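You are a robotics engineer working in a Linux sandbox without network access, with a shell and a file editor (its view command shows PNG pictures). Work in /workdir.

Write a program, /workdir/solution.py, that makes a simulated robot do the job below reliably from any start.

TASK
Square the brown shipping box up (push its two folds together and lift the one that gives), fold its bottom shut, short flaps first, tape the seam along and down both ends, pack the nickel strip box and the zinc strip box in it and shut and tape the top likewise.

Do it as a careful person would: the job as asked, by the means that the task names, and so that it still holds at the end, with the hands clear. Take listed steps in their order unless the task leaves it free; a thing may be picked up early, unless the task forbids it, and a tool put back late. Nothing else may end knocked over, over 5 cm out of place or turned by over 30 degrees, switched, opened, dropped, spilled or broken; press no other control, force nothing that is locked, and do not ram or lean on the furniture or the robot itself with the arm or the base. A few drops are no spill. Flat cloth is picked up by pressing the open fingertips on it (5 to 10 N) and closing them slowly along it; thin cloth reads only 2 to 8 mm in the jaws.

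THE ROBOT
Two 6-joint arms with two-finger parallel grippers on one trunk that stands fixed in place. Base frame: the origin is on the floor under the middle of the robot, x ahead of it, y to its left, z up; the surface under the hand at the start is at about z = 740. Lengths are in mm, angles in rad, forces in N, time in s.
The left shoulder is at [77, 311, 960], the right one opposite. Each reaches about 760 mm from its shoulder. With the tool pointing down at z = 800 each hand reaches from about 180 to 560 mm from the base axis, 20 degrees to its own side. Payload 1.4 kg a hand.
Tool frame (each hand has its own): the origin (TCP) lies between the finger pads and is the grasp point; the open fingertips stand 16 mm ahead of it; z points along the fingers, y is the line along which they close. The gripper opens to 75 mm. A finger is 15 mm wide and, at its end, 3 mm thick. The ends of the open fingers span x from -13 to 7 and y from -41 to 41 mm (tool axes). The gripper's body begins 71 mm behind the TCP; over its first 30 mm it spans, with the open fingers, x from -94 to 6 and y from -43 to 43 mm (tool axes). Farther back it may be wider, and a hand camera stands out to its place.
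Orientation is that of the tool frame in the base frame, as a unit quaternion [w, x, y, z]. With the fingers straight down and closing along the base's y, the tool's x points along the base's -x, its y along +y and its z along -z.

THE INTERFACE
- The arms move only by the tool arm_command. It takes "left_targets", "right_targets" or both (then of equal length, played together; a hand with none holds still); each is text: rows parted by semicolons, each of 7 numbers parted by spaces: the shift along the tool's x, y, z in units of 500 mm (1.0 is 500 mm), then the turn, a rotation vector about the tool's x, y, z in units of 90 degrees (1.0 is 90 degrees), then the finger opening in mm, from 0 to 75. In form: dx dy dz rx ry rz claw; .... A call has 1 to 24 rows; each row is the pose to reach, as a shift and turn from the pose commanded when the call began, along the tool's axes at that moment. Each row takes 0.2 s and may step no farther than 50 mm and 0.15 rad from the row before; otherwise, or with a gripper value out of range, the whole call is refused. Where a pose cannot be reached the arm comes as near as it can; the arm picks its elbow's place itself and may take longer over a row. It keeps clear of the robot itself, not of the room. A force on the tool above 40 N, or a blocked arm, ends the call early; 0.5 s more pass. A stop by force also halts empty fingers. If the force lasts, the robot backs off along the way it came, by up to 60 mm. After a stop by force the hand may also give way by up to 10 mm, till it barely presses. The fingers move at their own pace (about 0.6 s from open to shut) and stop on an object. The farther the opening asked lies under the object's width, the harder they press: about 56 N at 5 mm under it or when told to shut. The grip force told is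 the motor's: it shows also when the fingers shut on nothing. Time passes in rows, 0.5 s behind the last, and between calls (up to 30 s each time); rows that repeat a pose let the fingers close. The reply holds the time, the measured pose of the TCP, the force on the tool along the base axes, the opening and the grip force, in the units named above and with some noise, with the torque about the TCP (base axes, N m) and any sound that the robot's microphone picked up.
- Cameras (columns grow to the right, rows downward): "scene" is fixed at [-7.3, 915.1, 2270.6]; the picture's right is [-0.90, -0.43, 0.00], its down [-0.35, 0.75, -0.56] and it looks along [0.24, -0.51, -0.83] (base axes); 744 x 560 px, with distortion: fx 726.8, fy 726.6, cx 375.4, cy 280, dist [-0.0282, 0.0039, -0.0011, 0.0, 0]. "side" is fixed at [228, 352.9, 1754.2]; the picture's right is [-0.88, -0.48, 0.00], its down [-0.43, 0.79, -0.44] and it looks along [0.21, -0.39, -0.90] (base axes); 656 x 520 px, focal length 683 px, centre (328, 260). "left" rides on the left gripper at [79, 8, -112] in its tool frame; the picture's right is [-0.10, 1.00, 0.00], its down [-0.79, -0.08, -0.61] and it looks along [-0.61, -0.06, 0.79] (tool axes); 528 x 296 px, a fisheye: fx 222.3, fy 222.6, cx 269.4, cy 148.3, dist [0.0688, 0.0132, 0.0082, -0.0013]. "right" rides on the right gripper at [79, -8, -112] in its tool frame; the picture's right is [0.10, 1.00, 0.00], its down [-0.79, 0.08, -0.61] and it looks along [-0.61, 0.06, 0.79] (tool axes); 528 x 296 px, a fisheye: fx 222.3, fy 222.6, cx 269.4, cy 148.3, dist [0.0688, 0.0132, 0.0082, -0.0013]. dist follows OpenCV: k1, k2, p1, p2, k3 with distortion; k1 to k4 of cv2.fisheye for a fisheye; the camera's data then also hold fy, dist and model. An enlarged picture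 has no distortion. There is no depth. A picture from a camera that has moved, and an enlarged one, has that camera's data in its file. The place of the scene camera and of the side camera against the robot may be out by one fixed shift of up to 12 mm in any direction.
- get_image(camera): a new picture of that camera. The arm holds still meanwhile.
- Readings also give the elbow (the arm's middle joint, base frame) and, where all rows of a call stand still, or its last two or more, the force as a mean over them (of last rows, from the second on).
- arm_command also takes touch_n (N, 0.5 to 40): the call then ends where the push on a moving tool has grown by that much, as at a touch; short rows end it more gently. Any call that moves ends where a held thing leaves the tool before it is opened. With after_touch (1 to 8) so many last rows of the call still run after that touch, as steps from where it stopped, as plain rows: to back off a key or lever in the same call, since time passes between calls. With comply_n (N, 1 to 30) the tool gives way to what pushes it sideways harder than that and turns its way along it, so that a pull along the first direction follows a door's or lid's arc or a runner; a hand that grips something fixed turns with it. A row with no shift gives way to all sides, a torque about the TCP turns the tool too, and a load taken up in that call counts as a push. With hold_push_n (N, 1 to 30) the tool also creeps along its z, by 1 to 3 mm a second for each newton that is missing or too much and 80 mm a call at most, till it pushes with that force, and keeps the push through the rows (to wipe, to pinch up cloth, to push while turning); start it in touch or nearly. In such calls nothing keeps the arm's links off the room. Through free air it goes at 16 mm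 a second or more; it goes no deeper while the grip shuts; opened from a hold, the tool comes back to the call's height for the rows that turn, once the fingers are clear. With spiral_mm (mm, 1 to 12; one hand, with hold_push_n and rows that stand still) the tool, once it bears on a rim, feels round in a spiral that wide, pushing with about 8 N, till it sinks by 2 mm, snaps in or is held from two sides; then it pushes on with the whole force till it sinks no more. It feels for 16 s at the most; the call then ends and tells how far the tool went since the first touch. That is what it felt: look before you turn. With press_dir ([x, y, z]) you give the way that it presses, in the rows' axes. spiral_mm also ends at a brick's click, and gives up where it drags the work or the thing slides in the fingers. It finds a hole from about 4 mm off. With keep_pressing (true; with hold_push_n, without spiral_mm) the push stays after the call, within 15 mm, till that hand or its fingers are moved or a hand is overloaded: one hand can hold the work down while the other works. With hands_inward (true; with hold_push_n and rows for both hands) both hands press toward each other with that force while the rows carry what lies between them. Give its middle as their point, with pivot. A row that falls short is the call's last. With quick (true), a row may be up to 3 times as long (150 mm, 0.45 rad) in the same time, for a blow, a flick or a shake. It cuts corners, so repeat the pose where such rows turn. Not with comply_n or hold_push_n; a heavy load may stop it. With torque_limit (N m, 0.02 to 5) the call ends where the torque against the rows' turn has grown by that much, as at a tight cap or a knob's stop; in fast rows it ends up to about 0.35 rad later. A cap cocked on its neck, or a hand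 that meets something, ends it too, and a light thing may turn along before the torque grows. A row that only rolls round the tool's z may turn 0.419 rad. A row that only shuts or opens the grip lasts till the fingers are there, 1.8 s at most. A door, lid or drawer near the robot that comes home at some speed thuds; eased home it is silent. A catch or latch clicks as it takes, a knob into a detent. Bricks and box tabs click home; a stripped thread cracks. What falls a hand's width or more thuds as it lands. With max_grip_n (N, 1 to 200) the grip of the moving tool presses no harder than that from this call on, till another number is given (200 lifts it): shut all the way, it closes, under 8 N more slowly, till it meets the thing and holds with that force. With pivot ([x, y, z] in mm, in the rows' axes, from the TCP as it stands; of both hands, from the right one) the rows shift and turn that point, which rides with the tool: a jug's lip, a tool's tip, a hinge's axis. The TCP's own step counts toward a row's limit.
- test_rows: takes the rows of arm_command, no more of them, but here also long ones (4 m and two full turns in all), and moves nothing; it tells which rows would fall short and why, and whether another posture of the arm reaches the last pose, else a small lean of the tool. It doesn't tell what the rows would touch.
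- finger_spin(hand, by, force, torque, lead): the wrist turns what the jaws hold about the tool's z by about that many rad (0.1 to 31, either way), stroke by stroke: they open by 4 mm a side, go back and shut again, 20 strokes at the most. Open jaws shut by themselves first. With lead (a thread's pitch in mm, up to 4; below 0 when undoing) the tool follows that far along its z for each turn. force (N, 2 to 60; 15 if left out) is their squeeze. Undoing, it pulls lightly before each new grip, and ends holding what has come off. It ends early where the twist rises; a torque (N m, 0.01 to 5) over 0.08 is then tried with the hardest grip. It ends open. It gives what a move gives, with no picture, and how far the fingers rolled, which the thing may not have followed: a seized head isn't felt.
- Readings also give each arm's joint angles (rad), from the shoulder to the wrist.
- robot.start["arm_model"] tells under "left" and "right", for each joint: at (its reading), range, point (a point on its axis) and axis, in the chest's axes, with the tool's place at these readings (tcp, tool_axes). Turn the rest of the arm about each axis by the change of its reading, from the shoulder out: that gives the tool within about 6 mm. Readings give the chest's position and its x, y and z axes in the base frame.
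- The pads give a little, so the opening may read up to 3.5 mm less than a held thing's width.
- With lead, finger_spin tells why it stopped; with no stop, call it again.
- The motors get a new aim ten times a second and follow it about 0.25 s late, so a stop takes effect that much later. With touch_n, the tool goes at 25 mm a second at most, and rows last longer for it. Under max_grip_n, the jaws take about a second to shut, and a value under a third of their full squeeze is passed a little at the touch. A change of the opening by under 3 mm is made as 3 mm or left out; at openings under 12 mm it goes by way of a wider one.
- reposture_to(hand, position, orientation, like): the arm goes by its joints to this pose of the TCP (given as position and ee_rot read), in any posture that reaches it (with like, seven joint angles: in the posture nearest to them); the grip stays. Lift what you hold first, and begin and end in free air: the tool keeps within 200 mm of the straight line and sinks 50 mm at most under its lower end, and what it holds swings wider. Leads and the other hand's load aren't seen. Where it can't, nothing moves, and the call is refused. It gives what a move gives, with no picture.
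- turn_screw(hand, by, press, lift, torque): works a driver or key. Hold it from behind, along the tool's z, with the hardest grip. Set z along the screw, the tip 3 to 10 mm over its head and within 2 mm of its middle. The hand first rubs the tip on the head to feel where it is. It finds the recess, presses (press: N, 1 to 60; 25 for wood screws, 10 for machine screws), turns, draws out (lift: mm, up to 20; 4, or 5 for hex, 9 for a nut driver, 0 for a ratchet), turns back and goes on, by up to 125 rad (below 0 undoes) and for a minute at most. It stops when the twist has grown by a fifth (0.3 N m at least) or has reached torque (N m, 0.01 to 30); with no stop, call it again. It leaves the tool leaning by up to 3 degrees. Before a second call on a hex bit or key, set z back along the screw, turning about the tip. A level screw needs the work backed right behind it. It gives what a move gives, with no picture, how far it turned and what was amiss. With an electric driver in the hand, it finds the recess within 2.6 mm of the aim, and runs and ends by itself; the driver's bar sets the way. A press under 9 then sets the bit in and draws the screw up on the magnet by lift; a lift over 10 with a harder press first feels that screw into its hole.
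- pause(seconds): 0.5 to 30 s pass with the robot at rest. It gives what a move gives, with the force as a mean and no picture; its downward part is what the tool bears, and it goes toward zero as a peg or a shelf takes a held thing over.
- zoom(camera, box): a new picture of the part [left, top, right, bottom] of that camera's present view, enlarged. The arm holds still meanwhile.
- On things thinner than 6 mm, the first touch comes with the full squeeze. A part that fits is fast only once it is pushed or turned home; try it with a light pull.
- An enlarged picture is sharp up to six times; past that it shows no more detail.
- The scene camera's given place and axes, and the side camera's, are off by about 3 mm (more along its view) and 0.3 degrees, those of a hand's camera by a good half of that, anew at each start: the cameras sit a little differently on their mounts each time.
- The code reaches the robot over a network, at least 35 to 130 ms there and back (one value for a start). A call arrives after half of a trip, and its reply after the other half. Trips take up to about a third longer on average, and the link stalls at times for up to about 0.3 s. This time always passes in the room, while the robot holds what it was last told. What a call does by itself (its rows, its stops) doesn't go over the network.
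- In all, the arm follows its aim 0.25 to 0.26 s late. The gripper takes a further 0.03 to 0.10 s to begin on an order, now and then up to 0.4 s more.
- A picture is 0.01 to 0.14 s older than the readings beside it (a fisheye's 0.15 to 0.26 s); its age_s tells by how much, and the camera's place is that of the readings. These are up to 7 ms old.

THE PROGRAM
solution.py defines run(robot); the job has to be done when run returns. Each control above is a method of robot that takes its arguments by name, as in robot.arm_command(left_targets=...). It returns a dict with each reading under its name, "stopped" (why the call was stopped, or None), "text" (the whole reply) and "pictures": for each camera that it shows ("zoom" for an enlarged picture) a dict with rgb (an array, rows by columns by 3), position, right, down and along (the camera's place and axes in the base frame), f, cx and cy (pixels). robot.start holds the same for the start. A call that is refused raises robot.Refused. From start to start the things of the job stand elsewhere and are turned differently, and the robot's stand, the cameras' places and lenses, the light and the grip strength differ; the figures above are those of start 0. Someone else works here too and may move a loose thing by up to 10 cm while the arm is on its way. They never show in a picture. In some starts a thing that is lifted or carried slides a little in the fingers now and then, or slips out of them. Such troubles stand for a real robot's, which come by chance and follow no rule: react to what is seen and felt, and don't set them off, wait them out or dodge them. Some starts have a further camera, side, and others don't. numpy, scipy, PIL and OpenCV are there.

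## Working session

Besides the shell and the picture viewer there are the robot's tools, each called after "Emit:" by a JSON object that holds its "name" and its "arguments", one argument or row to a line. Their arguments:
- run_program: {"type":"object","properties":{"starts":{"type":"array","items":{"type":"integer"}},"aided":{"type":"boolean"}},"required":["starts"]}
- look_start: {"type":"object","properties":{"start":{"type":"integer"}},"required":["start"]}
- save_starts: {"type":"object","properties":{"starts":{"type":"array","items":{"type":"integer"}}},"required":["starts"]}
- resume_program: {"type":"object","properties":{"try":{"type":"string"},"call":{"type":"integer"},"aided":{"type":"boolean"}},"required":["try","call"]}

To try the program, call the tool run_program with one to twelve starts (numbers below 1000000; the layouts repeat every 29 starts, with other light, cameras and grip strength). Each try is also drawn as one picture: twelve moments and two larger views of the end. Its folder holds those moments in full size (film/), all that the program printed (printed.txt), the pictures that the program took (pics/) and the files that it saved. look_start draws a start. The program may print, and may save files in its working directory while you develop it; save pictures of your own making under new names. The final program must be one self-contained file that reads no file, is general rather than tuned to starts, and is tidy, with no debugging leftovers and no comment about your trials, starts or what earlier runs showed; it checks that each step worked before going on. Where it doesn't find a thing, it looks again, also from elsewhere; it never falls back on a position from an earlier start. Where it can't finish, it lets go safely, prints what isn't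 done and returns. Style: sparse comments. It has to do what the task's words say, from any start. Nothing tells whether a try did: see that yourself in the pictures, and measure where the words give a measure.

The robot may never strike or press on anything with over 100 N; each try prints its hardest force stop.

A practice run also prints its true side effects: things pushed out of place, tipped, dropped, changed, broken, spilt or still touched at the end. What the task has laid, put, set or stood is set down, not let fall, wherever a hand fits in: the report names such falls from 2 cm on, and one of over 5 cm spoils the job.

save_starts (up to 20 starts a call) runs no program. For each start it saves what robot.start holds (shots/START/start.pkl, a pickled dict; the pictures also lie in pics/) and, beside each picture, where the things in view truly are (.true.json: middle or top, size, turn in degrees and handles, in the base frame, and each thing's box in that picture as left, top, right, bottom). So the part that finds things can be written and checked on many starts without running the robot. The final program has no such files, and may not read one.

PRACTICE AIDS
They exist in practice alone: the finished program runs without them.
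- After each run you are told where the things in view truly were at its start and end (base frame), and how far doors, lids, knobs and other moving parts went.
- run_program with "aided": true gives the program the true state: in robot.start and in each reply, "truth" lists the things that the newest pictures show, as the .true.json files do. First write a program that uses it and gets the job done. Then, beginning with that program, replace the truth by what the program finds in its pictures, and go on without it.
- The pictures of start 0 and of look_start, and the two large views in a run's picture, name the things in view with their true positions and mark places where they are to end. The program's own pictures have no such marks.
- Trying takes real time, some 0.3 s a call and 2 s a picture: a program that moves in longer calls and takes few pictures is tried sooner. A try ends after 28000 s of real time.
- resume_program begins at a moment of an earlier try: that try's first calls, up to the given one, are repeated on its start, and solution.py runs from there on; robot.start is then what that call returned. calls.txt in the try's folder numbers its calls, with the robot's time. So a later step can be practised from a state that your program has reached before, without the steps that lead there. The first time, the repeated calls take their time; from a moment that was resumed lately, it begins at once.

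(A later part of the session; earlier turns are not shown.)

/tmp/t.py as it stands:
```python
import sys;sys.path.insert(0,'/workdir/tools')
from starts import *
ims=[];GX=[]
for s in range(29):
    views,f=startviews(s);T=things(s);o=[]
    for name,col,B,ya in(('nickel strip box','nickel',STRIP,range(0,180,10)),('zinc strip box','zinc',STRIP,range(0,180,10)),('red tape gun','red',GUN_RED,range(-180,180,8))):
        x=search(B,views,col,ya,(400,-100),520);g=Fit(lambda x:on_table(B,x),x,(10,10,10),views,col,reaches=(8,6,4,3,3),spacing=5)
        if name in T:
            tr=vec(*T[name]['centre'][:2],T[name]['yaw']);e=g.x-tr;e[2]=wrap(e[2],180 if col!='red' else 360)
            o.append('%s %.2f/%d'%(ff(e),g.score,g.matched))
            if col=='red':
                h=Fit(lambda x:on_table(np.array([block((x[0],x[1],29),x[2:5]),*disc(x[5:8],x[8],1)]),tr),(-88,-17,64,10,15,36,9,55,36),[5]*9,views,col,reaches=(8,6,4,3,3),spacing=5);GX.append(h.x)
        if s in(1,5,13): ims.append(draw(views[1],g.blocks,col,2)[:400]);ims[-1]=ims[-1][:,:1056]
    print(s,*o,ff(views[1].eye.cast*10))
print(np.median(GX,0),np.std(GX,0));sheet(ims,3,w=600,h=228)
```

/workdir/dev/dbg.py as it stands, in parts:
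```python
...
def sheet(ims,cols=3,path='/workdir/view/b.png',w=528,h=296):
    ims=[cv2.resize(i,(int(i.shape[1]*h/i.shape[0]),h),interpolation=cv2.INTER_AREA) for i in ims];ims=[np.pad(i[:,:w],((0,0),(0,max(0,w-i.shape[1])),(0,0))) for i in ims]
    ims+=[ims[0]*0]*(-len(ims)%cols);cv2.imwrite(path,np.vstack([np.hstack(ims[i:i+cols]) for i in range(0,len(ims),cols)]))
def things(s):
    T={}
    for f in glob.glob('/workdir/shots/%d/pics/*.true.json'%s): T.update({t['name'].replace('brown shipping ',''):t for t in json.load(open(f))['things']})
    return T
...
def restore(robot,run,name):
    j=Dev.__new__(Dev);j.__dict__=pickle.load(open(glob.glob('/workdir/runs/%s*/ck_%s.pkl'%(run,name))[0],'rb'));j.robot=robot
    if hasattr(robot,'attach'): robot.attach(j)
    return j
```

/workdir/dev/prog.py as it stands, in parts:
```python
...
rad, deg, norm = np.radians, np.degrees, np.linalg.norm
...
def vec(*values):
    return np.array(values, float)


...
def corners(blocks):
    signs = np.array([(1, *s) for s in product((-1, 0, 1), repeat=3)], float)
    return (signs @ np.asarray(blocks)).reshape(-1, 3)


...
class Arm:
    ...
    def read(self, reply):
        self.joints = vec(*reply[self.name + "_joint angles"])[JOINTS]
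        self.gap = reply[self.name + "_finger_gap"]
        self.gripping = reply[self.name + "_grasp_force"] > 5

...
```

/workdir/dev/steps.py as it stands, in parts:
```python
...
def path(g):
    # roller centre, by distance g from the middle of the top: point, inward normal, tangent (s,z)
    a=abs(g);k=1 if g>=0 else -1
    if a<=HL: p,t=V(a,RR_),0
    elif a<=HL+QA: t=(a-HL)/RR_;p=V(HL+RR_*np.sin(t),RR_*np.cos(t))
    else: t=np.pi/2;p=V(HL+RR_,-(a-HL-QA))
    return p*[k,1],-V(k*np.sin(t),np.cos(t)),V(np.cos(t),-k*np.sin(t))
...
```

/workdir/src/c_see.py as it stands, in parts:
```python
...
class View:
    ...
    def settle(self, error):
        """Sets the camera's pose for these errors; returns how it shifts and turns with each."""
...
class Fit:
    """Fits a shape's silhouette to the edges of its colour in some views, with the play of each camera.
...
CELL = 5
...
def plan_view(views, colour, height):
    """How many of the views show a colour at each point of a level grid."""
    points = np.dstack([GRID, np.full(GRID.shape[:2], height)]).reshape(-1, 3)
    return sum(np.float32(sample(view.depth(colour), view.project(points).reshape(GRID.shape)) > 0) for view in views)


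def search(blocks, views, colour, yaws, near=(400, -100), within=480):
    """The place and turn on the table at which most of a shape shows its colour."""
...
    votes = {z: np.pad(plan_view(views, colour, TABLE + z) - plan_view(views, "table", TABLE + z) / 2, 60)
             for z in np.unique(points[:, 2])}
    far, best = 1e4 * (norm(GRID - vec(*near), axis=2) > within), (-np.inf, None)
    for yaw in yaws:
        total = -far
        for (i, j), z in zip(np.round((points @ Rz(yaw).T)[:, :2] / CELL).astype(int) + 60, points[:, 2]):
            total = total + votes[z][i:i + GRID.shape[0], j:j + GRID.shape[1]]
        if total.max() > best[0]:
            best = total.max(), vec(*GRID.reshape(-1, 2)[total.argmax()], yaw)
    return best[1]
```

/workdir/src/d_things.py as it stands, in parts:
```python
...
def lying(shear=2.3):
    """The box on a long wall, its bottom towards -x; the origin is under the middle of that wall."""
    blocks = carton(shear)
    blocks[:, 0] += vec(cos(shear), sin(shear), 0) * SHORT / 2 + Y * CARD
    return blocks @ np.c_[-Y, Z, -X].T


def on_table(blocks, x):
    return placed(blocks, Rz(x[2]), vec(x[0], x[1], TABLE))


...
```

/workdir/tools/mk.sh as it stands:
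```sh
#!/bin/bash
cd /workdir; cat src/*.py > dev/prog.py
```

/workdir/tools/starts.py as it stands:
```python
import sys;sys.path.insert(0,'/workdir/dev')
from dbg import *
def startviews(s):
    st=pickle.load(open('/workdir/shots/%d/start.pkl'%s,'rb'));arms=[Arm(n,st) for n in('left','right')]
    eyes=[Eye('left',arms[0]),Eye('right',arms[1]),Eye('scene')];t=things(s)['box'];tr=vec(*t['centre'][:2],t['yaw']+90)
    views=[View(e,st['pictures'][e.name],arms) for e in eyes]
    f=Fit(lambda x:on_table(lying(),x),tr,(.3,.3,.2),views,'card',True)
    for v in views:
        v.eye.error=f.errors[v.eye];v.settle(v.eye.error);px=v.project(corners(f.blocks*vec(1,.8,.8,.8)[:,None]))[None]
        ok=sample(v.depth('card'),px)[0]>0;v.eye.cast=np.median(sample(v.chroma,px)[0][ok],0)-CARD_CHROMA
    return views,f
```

View /workdir/view/b.png

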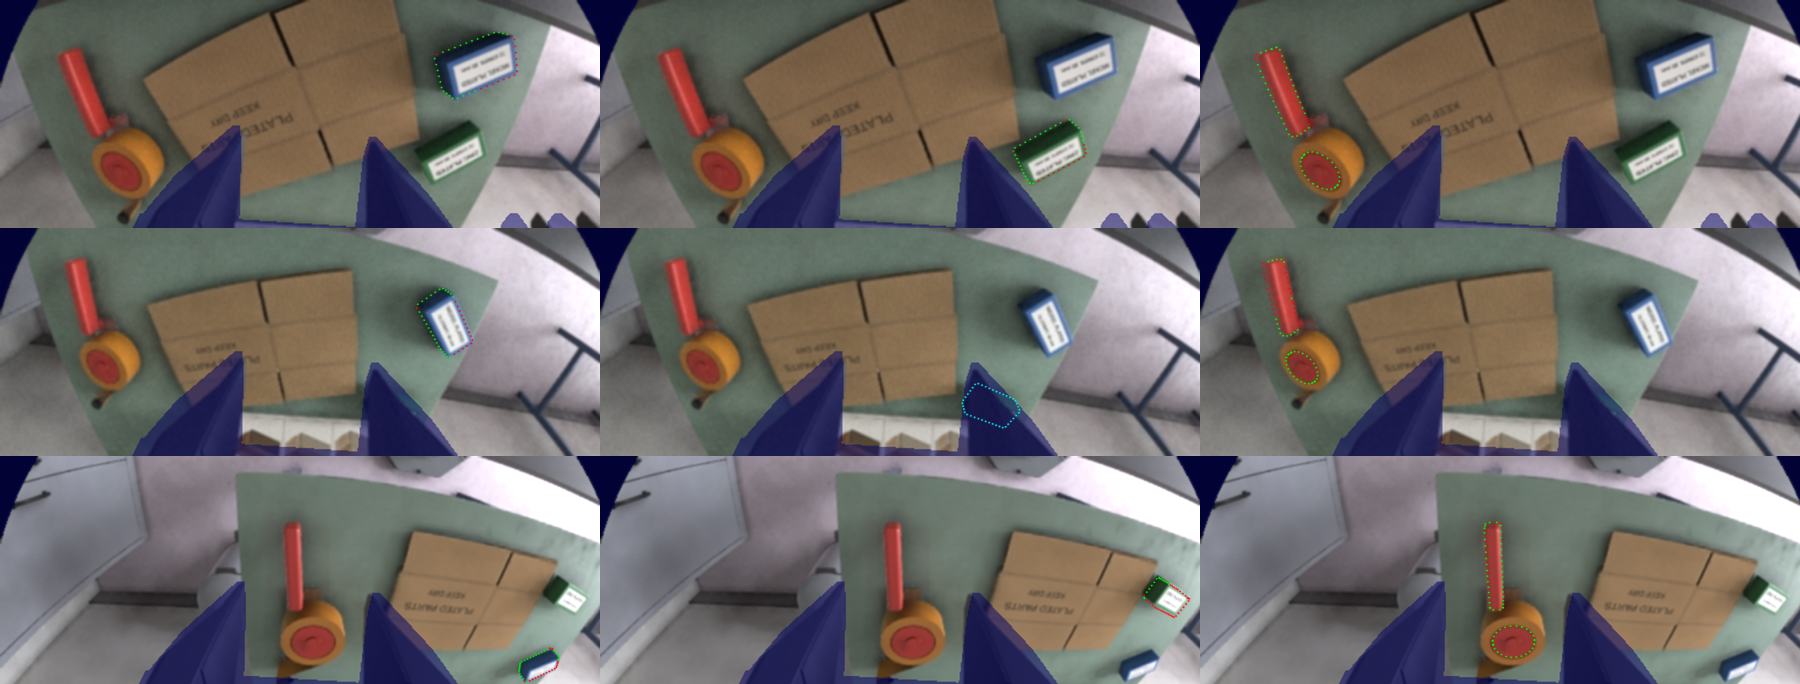

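```bash
cd /workdir; python3 - <<'E'
s=open('src/c_see.py').read()
s=s.replace('''    points = corners(blocks * vec(1, 0.9, 0.9, 0.9)[:, None])
    points = np.unique(np.round(points / (CELL, CELL, 12)), axis=0) * (CELL, CELL, 12)
''','''    pitch = norm(np.ptp(corners(blocks), axis=0)) / 14
    points = np.vstack([b[0] + np.array(list(product(*[np.linspace(-0.9, 0.9, 2 + int(2 * norm(h) / pitch))
                                                       for h in b[1:]]))) @ b[1:] for b in blocks])
    points = points[np.unique(np.round(points / pitch * 2), axis=0, return_index=True)[1]]
    points[:, 2] = np.round(points[:, 2] / 12) * 12
''')
open('src/c_see.py','w').write(s)
E
tools/mk.sh; python3 /tmp/t.py | grep -E '[-(,][0-9]{2,3}\.[0-9]'; cat > /tmp/t2.py <<'E'
import sys;sys.path.insert(0,'/workdir/tools')
from starts import *
print(things(2)['box leaflet'],things(19)['box leaflet'])
j=restore(None,'067','survey');views=j.views
f=Fit(lambda x:on_table(lying(),x),j.x,(20,20,8),views,'card',True)
for v in views: v.eye.error=f.errors[v.eye];v.settle(v.eye.error)
ims=[]
for vs in(views[:12],startviews(19)[0][:2],startviews(15)[0][:2],startviews(6)[0][:2]):
    t,c=plan_view(vs,'table',740),plan_view(vs,'card',750);k=255/max(2,t.max()*.6)
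    ims.append(cv2.resize(np.clip(np.dstack([t*0,t*k,c*k]),0,255).astype(np.uint8)[::-1,::-1],None,fx=2,fy=2,interpolation=0))
sheet(ims,2,w=560,h=360)
E
python3 /tmp/t2.py
```

```text
5 (1.0,3.5,1.1) 0.68/136 (-10.6,1.1,16.2) 0.39/42 (-0.7,0.2)
12 (-2.3,3.0,0.5) 0.85/186 (-1.0,2.6,0.1) 0.96/171 (-122.3,-16.0,63.8) 0.35/61 (-0.4,-0.3)
13 (-6.3,-1.6,18.3) 0.32/49 (-2.4,-11.6,-0.4) 0.25/59 (-0.1,-0.3,0.8) 1.00/197 (-0.6,0.5)
25 (-2.5,1.5,1.0) 0.76/156 (-31.0,8.3,-74.9) 0.31/31 (-0.0,-0.0)
[-86.87 -15.17  64.12   9.83  14.88  36.    10.91  54.43  36.12] [0.79 1.64 0.69 0.66 1.35 0.88 1.37 1.65 0.64]
{'name': 'box leaflet', 'centre': [746.0, -85.0, 873.0], 'size': [420.0, 193.0, 265.0], 'yaw': -90.0, 'tilt': 0, 'foot_top_z': [740.0, 1005.0], 'box': [80, 194, 269, 358]} {'name': 'box leaflet', 'centre': [625.0, -102.0, 873.0], 'size': [420.0, 193.0, 265.0], 'yaw': -82.0, 'tilt': 0, 'foot_top_z': [740.0, 1005.0], 'box': [22, 159, 165, 296]}
```

View /workdir/view/b.png

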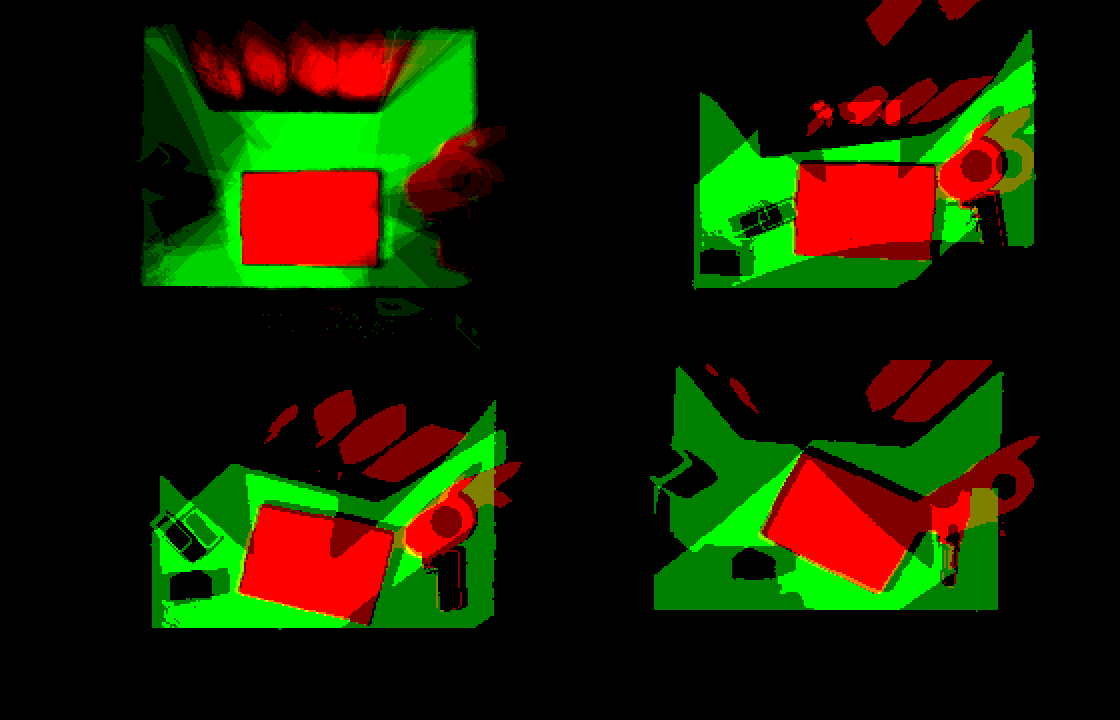

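```bash
cd /workdir; ls; ls src dev tools; wc -l src/*.py dev/*.py; cat src/a_geo.py src/b_arm.py
```

```text
dev
old
pics
runs
shots
solution.py
src
start0
tools
view
dev:
__pycache__
dbg.py
exp_stroke.py
geo.py
mot.py
mot2.py
prog.py
steps.py

src:
a_geo.py
b_arm.py
c_see.py
d_things.py
e_job.py

tools:
cal1.py
cal2.py
cal3.py
cal4.py
cal5.py
col.py
dry.py
fit2.py
fitarm.py
flipst.py
gunmeas.py
hand.py
kin1.py
kin2.py
kin3.py
kin4.py
kin5.py
kin6.py
lay.py
lg.sh
mk.sh
mont.py
ov1.py
plot.py
pr.sh
prn.sh
st.py
starts.py
two.sh
zs.sh
   117 src/a_geo.py
   268 src/b_arm.py
   204 src/c_see.py
    45 src/d_things.py
    46 src/e_job.py
    53 dev/dbg.py
    25 dev/exp_stroke.py
    75 dev/geo.py
    89 dev/mot.py
   141 dev/mot2.py
   680 dev/prog.py
   360 dev/steps.py
  2103 total
"""Squares a flat shipping box, shuts and tapes its bottom, packs it, shuts and tapes its top."""
from itertools import product

import cv2
import numpy as np

X, Y, Z = np.eye(3)
DOWN = np.diag([-1.0, 1.0, -1.0])
TABLE = 740.0
rad, deg, norm = np.radians, np.degrees, np.linalg.norm


class Trouble(Exception):
    """A step did not have its effect."""


# ---------------------------------------------------------------- geometry

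def vec(*values):
    return np.array(values, float)


def unit(v):
    return v / norm(v)


def cross(a, b):
    return np.array([a[1] * b[2] - a[2] * b[1], a[2] * b[0] - a[0] * b[2], a[0] * b[1] - a[1] * b[0]])


def sin(degrees):
    return np.sin(rad(degrees))


def cos(degrees):
    return np.cos(rad(degrees))


def wrap(degrees, period=360):
    return (degrees + period / 2) % period - period / 2


def heading(v):
    return deg(np.arctan2(v[1], v[0]))


def rot(w):
    return cv2.Rodrigues(np.asarray(w, float))[0]


def rotvec(R):
    return cv2.Rodrigues(np.ascontiguousarray(R))[0].ravel()


def Rx(degrees):
    return rot(X * rad(degrees))


def Ry(degrees):
    return rot(Y * rad(degrees))


def Rz(degrees):
    return rot(Z * rad(degrees))


def from_quaternion(q):
    return rot(unit(vec(*q[1:]) + 1e-12) * 2 * np.arctan2(norm(q[1:]), q[0]))


def to_quaternion(R):
    w = rotvec(R) + 1e-12
    return np.r_[np.cos(norm(w) / 2), np.sin(norm(w) / 2) * unit(w)]


def aim(z, x_hint):
    z = unit(z)
    x = unit(x_hint - z * (x_hint @ z))
    return np.c_[x, cross(z, x), z]


def turn_about(axis, a, b):
    return np.arctan2(axis @ cross(a, b), a @ b - (a @ axis) * (b @ axis))


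def block(centre, half, R=np.eye(3)):
    """A cuboid as four rows: its centre and its three half edges."""
    return np.vstack([centre, (R * half).T])


def placed(blocks, R, p):
    blocks = np.asarray(blocks) @ R.T
    blocks[:, 0] += p
    return blocks


def corners(blocks):
    signs = np.array([(1, *s) for s in product((-1, 0, 1), repeat=3)], float)
    return (signs @ np.asarray(blocks)).reshape(-1, 3)


def distance(points, blocks):
    """Signed distance from each point to the nearest block."""
    half = norm(blocks[:, 1:], axis=2)
    local = (points[None] - blocks[:, :1]) @ (blocks[:, 1:] / half[..., None]).transpose(0, 2, 1)
    over = np.abs(local) - half[:, None]
    return (norm(np.maximum(over, 0), axis=2) + np.minimum(over.max(2), 0)).min(0)


def hits(origin, rays, blocks):
    inverse = np.linalg.inv(blocks[:, 1:])
    start = (origin - blocks[:, :1]) @ inverse
    step = rays @ inverse + 1e-12
    a, b = (-1 - start) / step, (1 - start) / step
    return (np.maximum(np.minimum(a, b).max(2), 0) < np.maximum(a, b).min(2)).any(0)


# ---------------------------------------------------------------- arms

JOINTS = [0, 1, 3, 4, 5, 6]
STIFFNESS = vec(80, 80, 80, 10, 10, 10)
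FRICTION = rad(vec(0.35, 1.2, 1.2, 1.0, 0.9, 0.9))
TIP = vec(0, 0, 15)


class Chain:
    def __init__(self, model, chest):
        self.home = vec(*model["at"])[JOINTS]
        self.low, self.high = np.array(model["range"])[JOINTS].T
        self.axes = np.array([unit(vec(*model["axis"][i])) for i in JOINTS])
        self.points = np.array(model["point"])[JOINTS] + chest
        self.p = vec(*model["tcp"]) + chest
        self.R = aim(vec(*model["tool_axes"][2]), vec(*model["tool_axes"][0]))
        self.wrist = self.points[5] + self.axes[5] * ((self.points[4] - self.points[5]) @ self.axes[5])

    def links(self, q):
        R, t, axes, points = np.eye(3), np.zeros(3), [], []
        for axis, point, angle in zip(self.axes, self.points, q - self.home):
            axes.append(R @ axis)
            points.append(R @ point + t)
            R = R @ rot(axis * angle)
            t = points[-1] - R @ point
        return R @ self.p + t, R @ self.R, np.array(axes), np.array(points)

    def pose(self, q):
        return self.links(q)[:2]

    def solve(self, p, R):
        """Joint angles for a pose, and how many degrees they keep from the nearest limit."""
        A, P, R = self.axes, self.points, R @ self.R.T
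        wrist = p + R @ (self.wrist - self.p) - P[0]
        base = turn_about(A[0], self.wrist - P[0], wrist)
        back = rot(-base * A[0])
        wrist, R = back @ wrist + P[0], back @ R
        side = np.arccos(np.clip(R @ A[5] @ A[1], -1, 1)) - np.arccos(A[5] @ A[1])
        side *= np.sign(A[4] @ cross(A[1], A[5]))
        pitch = turn_about(A[1], rot(side * A[4]) @ A[5], R @ A[5])
        roll = turn_about(A[5], self.R[:, 0], rot(-side * A[4]) @ rot(-pitch * A[1]) @ R @ self.R[:, 0])
        span = wrist - rot(pitch * A[1]) @ (self.wrist - P[3]) - P[1]
        upper, fore = P[2] - P[1], P[3] - P[2]
        bend = (span @ span - upper @ upper - fore @ fore) / (2 * norm(upper) * norm(fore))
        elbow = np.arccos(np.clip(bend, -1, 0.985)) - turn_about(A[1], upper, fore)
        shoulder = turn_about(A[1], upper + rot(elbow * A[1]) @ fore, span)
        q = self.home + [base, shoulder, elbow, pitch - shoulder - elbow, side, roll]
        q = rad(wrap(deg(q - (self.low + self.high) / 2))) + (self.low + self.high) / 2
        slack = min(deg(np.minimum(q - self.low, self.high - q).min()), (0.96 - bend) * 60)
        return np.clip(q, self.low, self.high), slack


class Goal:
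    """Where the tool point `at` is to be, and the force that it is to exert there."""

    def __init__(self, p, R, gap=None, force=(0, 0, 0), at=TIP):
        self.p, self.R, self.gap, self.force, self.at = vec(*p), R, gap, vec(*force), vec(*at)

    @property
    def tcp(self):
        return self.p - self.R @ self.at

    def but(self, shift=0, **changes):
        goal = Goal(**{**vars(self), **changes})
        goal.p = goal.p + shift
        return goal


def hand_parts(gap):
    """Convex pieces of a hand in its tool frame: two fingers, palm, camera and wrist."""
    finger = ((6, 15, 3), (-8, 15, 3), (6, -10, 11), (-32, -10, 11), (6, -32, 19), (-55, -32, 19), (-95, -52, 20),
              (6, -55, 24), (6, -20, 0), (-45, -20, 0), (6, -55, 0))
    wide = max(43, gap / 2 + 25)
    parts = [[(x, k * (gap / 2 + width), z) for x, z, width in finger] for k in (-1, 1)]
    parts += [list(product((-95, -45, 6), (-wide, 0, wide), (-56, -90))), list(product((35, 65, 100), (-22, 22), (-100, -138)))]
    parts += [[(-44 + 40 * cos(a), 40 * sin(a), z) for a in range(0, 360, 60) for z in (-110, -160, -205)]]
    return [np.array(part, float) for part in parts]


class Arm:
    """One arm. `error` holds its joint offsets and base shift; poses and goals are corrected by it."""

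    def __init__(self, name, reply):
        self.name, self.side = name, 1 if name == "left" else -1
        self.chain = Chain(reply["arm_model"][name], vec(*reply["chest position"]))
        self.error = np.zeros(9)
        self.unload()
        self.read(reply)
        self.resync()

    def unload(self):
        self.mass, self.mass_at, self.held = 0.0, np.zeros(3), np.zeros((0, 3))

    def read(self, reply):
        self.joints = vec(*reply[self.name + "_joint angles"])[JOINTS]
        self.gap = reply[self.name + "_finger_gap"]
        self.gripping = reply[self.name + "_grasp_force"] > 5

    def resync(self):
        self.sent, self.lead = self.chain.pose(self.joints), np.zeros(6)
        gap = self.goal.gap if hasattr(self, "goal") else 0 if self.gripping else min(self.gap, 75)
        self.q = self.joints + self.error[:6]
        self.goal = Goal(self.point(), self.pose()[1], gap)

    def pose(self, q=None):
        p, R = self.chain.pose(self.joints + self.error[:6] if q is None else q)
        return p + self.error[6:], R

    def point(self, at=TIP):
        p, R = self.pose()
        return p + R @ at

    def lag(self):
        return self.point(self.goal.at) - self.goal.p

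    def solve(self, goal):
        return self.chain.solve(goal.tcp - self.error[6:], goal.R)

    def parts(self, q, gap):
        p, R, _, joints = self.chain.links(q)
        fore = [joints[3] + (joints[2] - joints[3]) * t + 35 * d for t in (0, 0.3, 0.6, 1) for d in (X, Y, Z, -Y, -Z)]
        return [part + self.error[6:] for part in [h @ R.T + p for h in hand_parts(gap) + [self.held]] + [np.array(fore)]]

    def body(self, q, gap):
        return np.vstack(self.parts(q, gap))

    def command(self, goal):
        """The pose to send so that the soft joints come to rest at the goal."""
        q = self.solve(goal)[0]
        self.lead = np.clip(self.lead + (q - self.q) / 0.004, -1, 1)
        self.q, self.goal = q, goal
        p, R, axes, points = self.chain.links(q)
        torque = np.cross(axes, p + R @ goal.at - points) @ goal.force
        torque += np.cross(axes, p + R @ self.mass_at - points) @ Z * 9.81 * self.mass
        q = q - self.error[:6] + self.lead * FRICTION + torque / 1000 / STIFFNESS
        return self.chain.pose(np.clip(q, self.chain.low + 0.005, self.chain.high - 0.005))

    def push(self):
        """The force at the tool point, from how far it is held off its goal."""
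        p, R, axes, points = self.chain.links(self.q)
        J = np.cross(axes, p + R @ self.goal.at - points)
        return self.goal.force - np.linalg.solve(J.T @ (J / STIFFNESS[:, None]) / 1000, self.lag())


def between(p0, R0, p1, R1, t):
    return p0 + (p1 - p0) * t, rot(rotvec(R1 @ R0.T) * t) @ R0


def pieces(*ratios):
    return max(1, int(np.ceil(max(ratios) - 1e-6)))


class Arms:
    def __init__(self, robot):
        self.robot = robot
        self.left, self.right = Arm("left", robot.start), Arm("right", robot.start)
        self.both = (self.left, self.right)
        self.sounds = ""
        self.obstacles = {"shelf": [block((20, 0, 868), (140, 480, 28)), block((0, 0, 1200), (45, 45, 310))],
                          "table": [block((400, 0, TABLE - 100), (900, 1200, 100))]}

    def call(self, control, **arguments):
        reply = getattr(self.robot, control)(**arguments)
        if "left_position" in reply:
            for arm in self.both:
                arm.read(reply)
        self.sounds += str(reply.get("heard") or "")
        return reply

    def wait(self, seconds):
        for _ in range(pieces(seconds / 30)):
            self.call("pause", seconds=seconds / pieces(seconds / 30))

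    def move(self, paths, step=30, turn=0.1, hold=1):
        """Leads each arm's tool through its goals, in step with the other."""
        paths = {arm: [path] if isinstance(path, Goal) else path for arm, path in paths.items()}
        rows = {arm: [] for arm in paths}
        for i in range(max(map(len, paths.values()))):
            legs = {}
            for arm, path in paths.items():
                b, a = path[min(i, len(path) - 1)], arm.goal
                legs[arm] = a.but(p=a.tcp + a.R @ b.at), b.but(gap=a.gap if b.gap is None else b.gap)
            n = max(pieces(norm(b.p - a.p) / step, norm(rotvec(b.R @ a.R.T)) / turn, norm(b.force - a.force) / 2.5)
                    for a, b in legs.values())
            for t in np.arange(1, n + 1) / n:
                poses = {}
                for arm, (a, b) in legs.items():
                    goal = Goal(*between(a.p, a.R, b.p, b.R, t), b.gap, a.force + (b.force - a.force) * t, b.at)
                    poses[arm] = (*(rows[arm][-1][:2] if rows[arm] else arm.sent), *arm.command(goal))
                m = max(pieces(norm(p1 - p0) / 48, norm(rotvec(R1 @ R0.T)) / 0.145) for p0, R0, p1, R1 in poses.values())
                for arm in paths:
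                    rows[arm] += [(*between(*poses[arm], (j + 1) / m), arm.goal.gap) for j in range(m)]
        self.send({arm: r + r[-1:] * hold for arm, r in rows.items()})

    def send(self, rows):
        count = max(map(len, rows.values()))
        size = pieces(count / pieces(count / 24))
        for i in range(0, count, size):
            targets = {}
            for arm, part in rows.items():
                p0, R0 = arm.sent
                lines = [np.r_[R0.T @ (p - p0) / 500, rotvec(R0.T @ R) / (np.pi / 2), gap] for p, R, gap in part[i:i + size]]
                targets[arm.name + "_targets"] = "; ".join(" ".join("%.5f" % v for v in line) for line in lines)
                arm.sent = part[i:i + size][-1][:2]
            stopped = self.call("arm_command", **targets)["stopped"]
            if stopped:
                for arm in rows:
                    arm.resync()
                raise Trouble("a move was stopped: %s" % stopped)

    def grip(self, arm, gap):
        self.move({arm: arm.goal.but(gap=gap)}, hold=4)

    def anchor(self, arm):
        """Makes the commanded pose exactly known; for use in free air."""
        p, R = arm.chain.pose(arm.joints)
        try:
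            self.call("reposture_to", hand=arm.name, position=p.tolist(), orientation=to_quaternion(R).tolist(),
                      like=np.insert(arm.joints, 2, 0).tolist())
        except self.robot.Refused:
            pass
        arm.resync()
        arm.sent = p, R

    def clearance(self, arm, postures, gap=None, ignore=()):
        gap = max(arm.gap, arm.goal.gap) if gap is None else gap
        points = np.vstack([arm.body(q, gap) for q in postures])
        room = distance(points, np.vstack([b for name, b in self.obstacles.items() if name not in ignore]))
        if "arm" not in ignore:
            other = self.right if arm is self.left else self.left
            room = np.minimum(room, norm(points[:, None] - other.body(other.q, other.gap), axis=2).min(1) - 30)
        return room.reshape(len(postures), -1).min(1)

    def home(self, arm):
        return Goal((290, 330 * arm.side, 1000), Ry(-15) @ DOWN)

    def travel(self, arm, goal, hold=1):
        """Goes to a goal by the joints, over or round what is in the way."""
        def detours(g):
            away = unit(arm.chain.points[0] * (1, 1, 0) - g.p * (1, 1, 0))
            shifts = (70 * Z, -70 * g.R[:, 2], 150 * Z + 30 * away, 60 * Z + 90 * away, 230 * Z + 70 * away)
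            return [[]] + [[q] for q, slack in (arm.solve(g.but(s)) for s in shifts) if slack > -12]

        def steps(route):
            return [a + (b - a) * t for a, b in zip(route, route[1:])
                    for n in [pieces(np.abs(b - a).max() / 0.09)] for t in np.arange(1, n + 1) / n]

        end, home = arm.solve(goal)[0], arm.solve(self.home(arm))[0]
        gap = max(arm.gap, arm.goal.gap if goal.gap is None else goal.gap)
        routes = [[arm.q, *a, *m, *b, end] for m in ([], [home]) for a in detours(arm.goal) for b in detours(goal)]
        routes.sort(key=lambda route: np.abs(np.diff(route, axis=0)).max(1).sum() + 0.05 * len(route))
        near = np.minimum(self.clearance(arm, [arm.q, end], gap), 25) - 2
        best, best_room = None, -np.inf
        for path in map(steps, routes):
            rise = 3 * np.arange(len(path))
            room = (self.clearance(arm, path, gap) - np.minimum(22, np.minimum(near[0] + rise, near[1] + rise[::-1]))).min()
            if room > best_room:
                best, best_room = path, room
            if room >= 0:
                break
        way = [Goal(*arm.pose(q), goal.gap, at=(0, 0, 0)) for q in best[:-1]]
        self.move({arm: way + [goal]}, step=48, turn=0.145, hold=hold)

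    def park(self, *arms):
        for arm in arms or self.both:
            self.travel(arm, self.home(arm))
```

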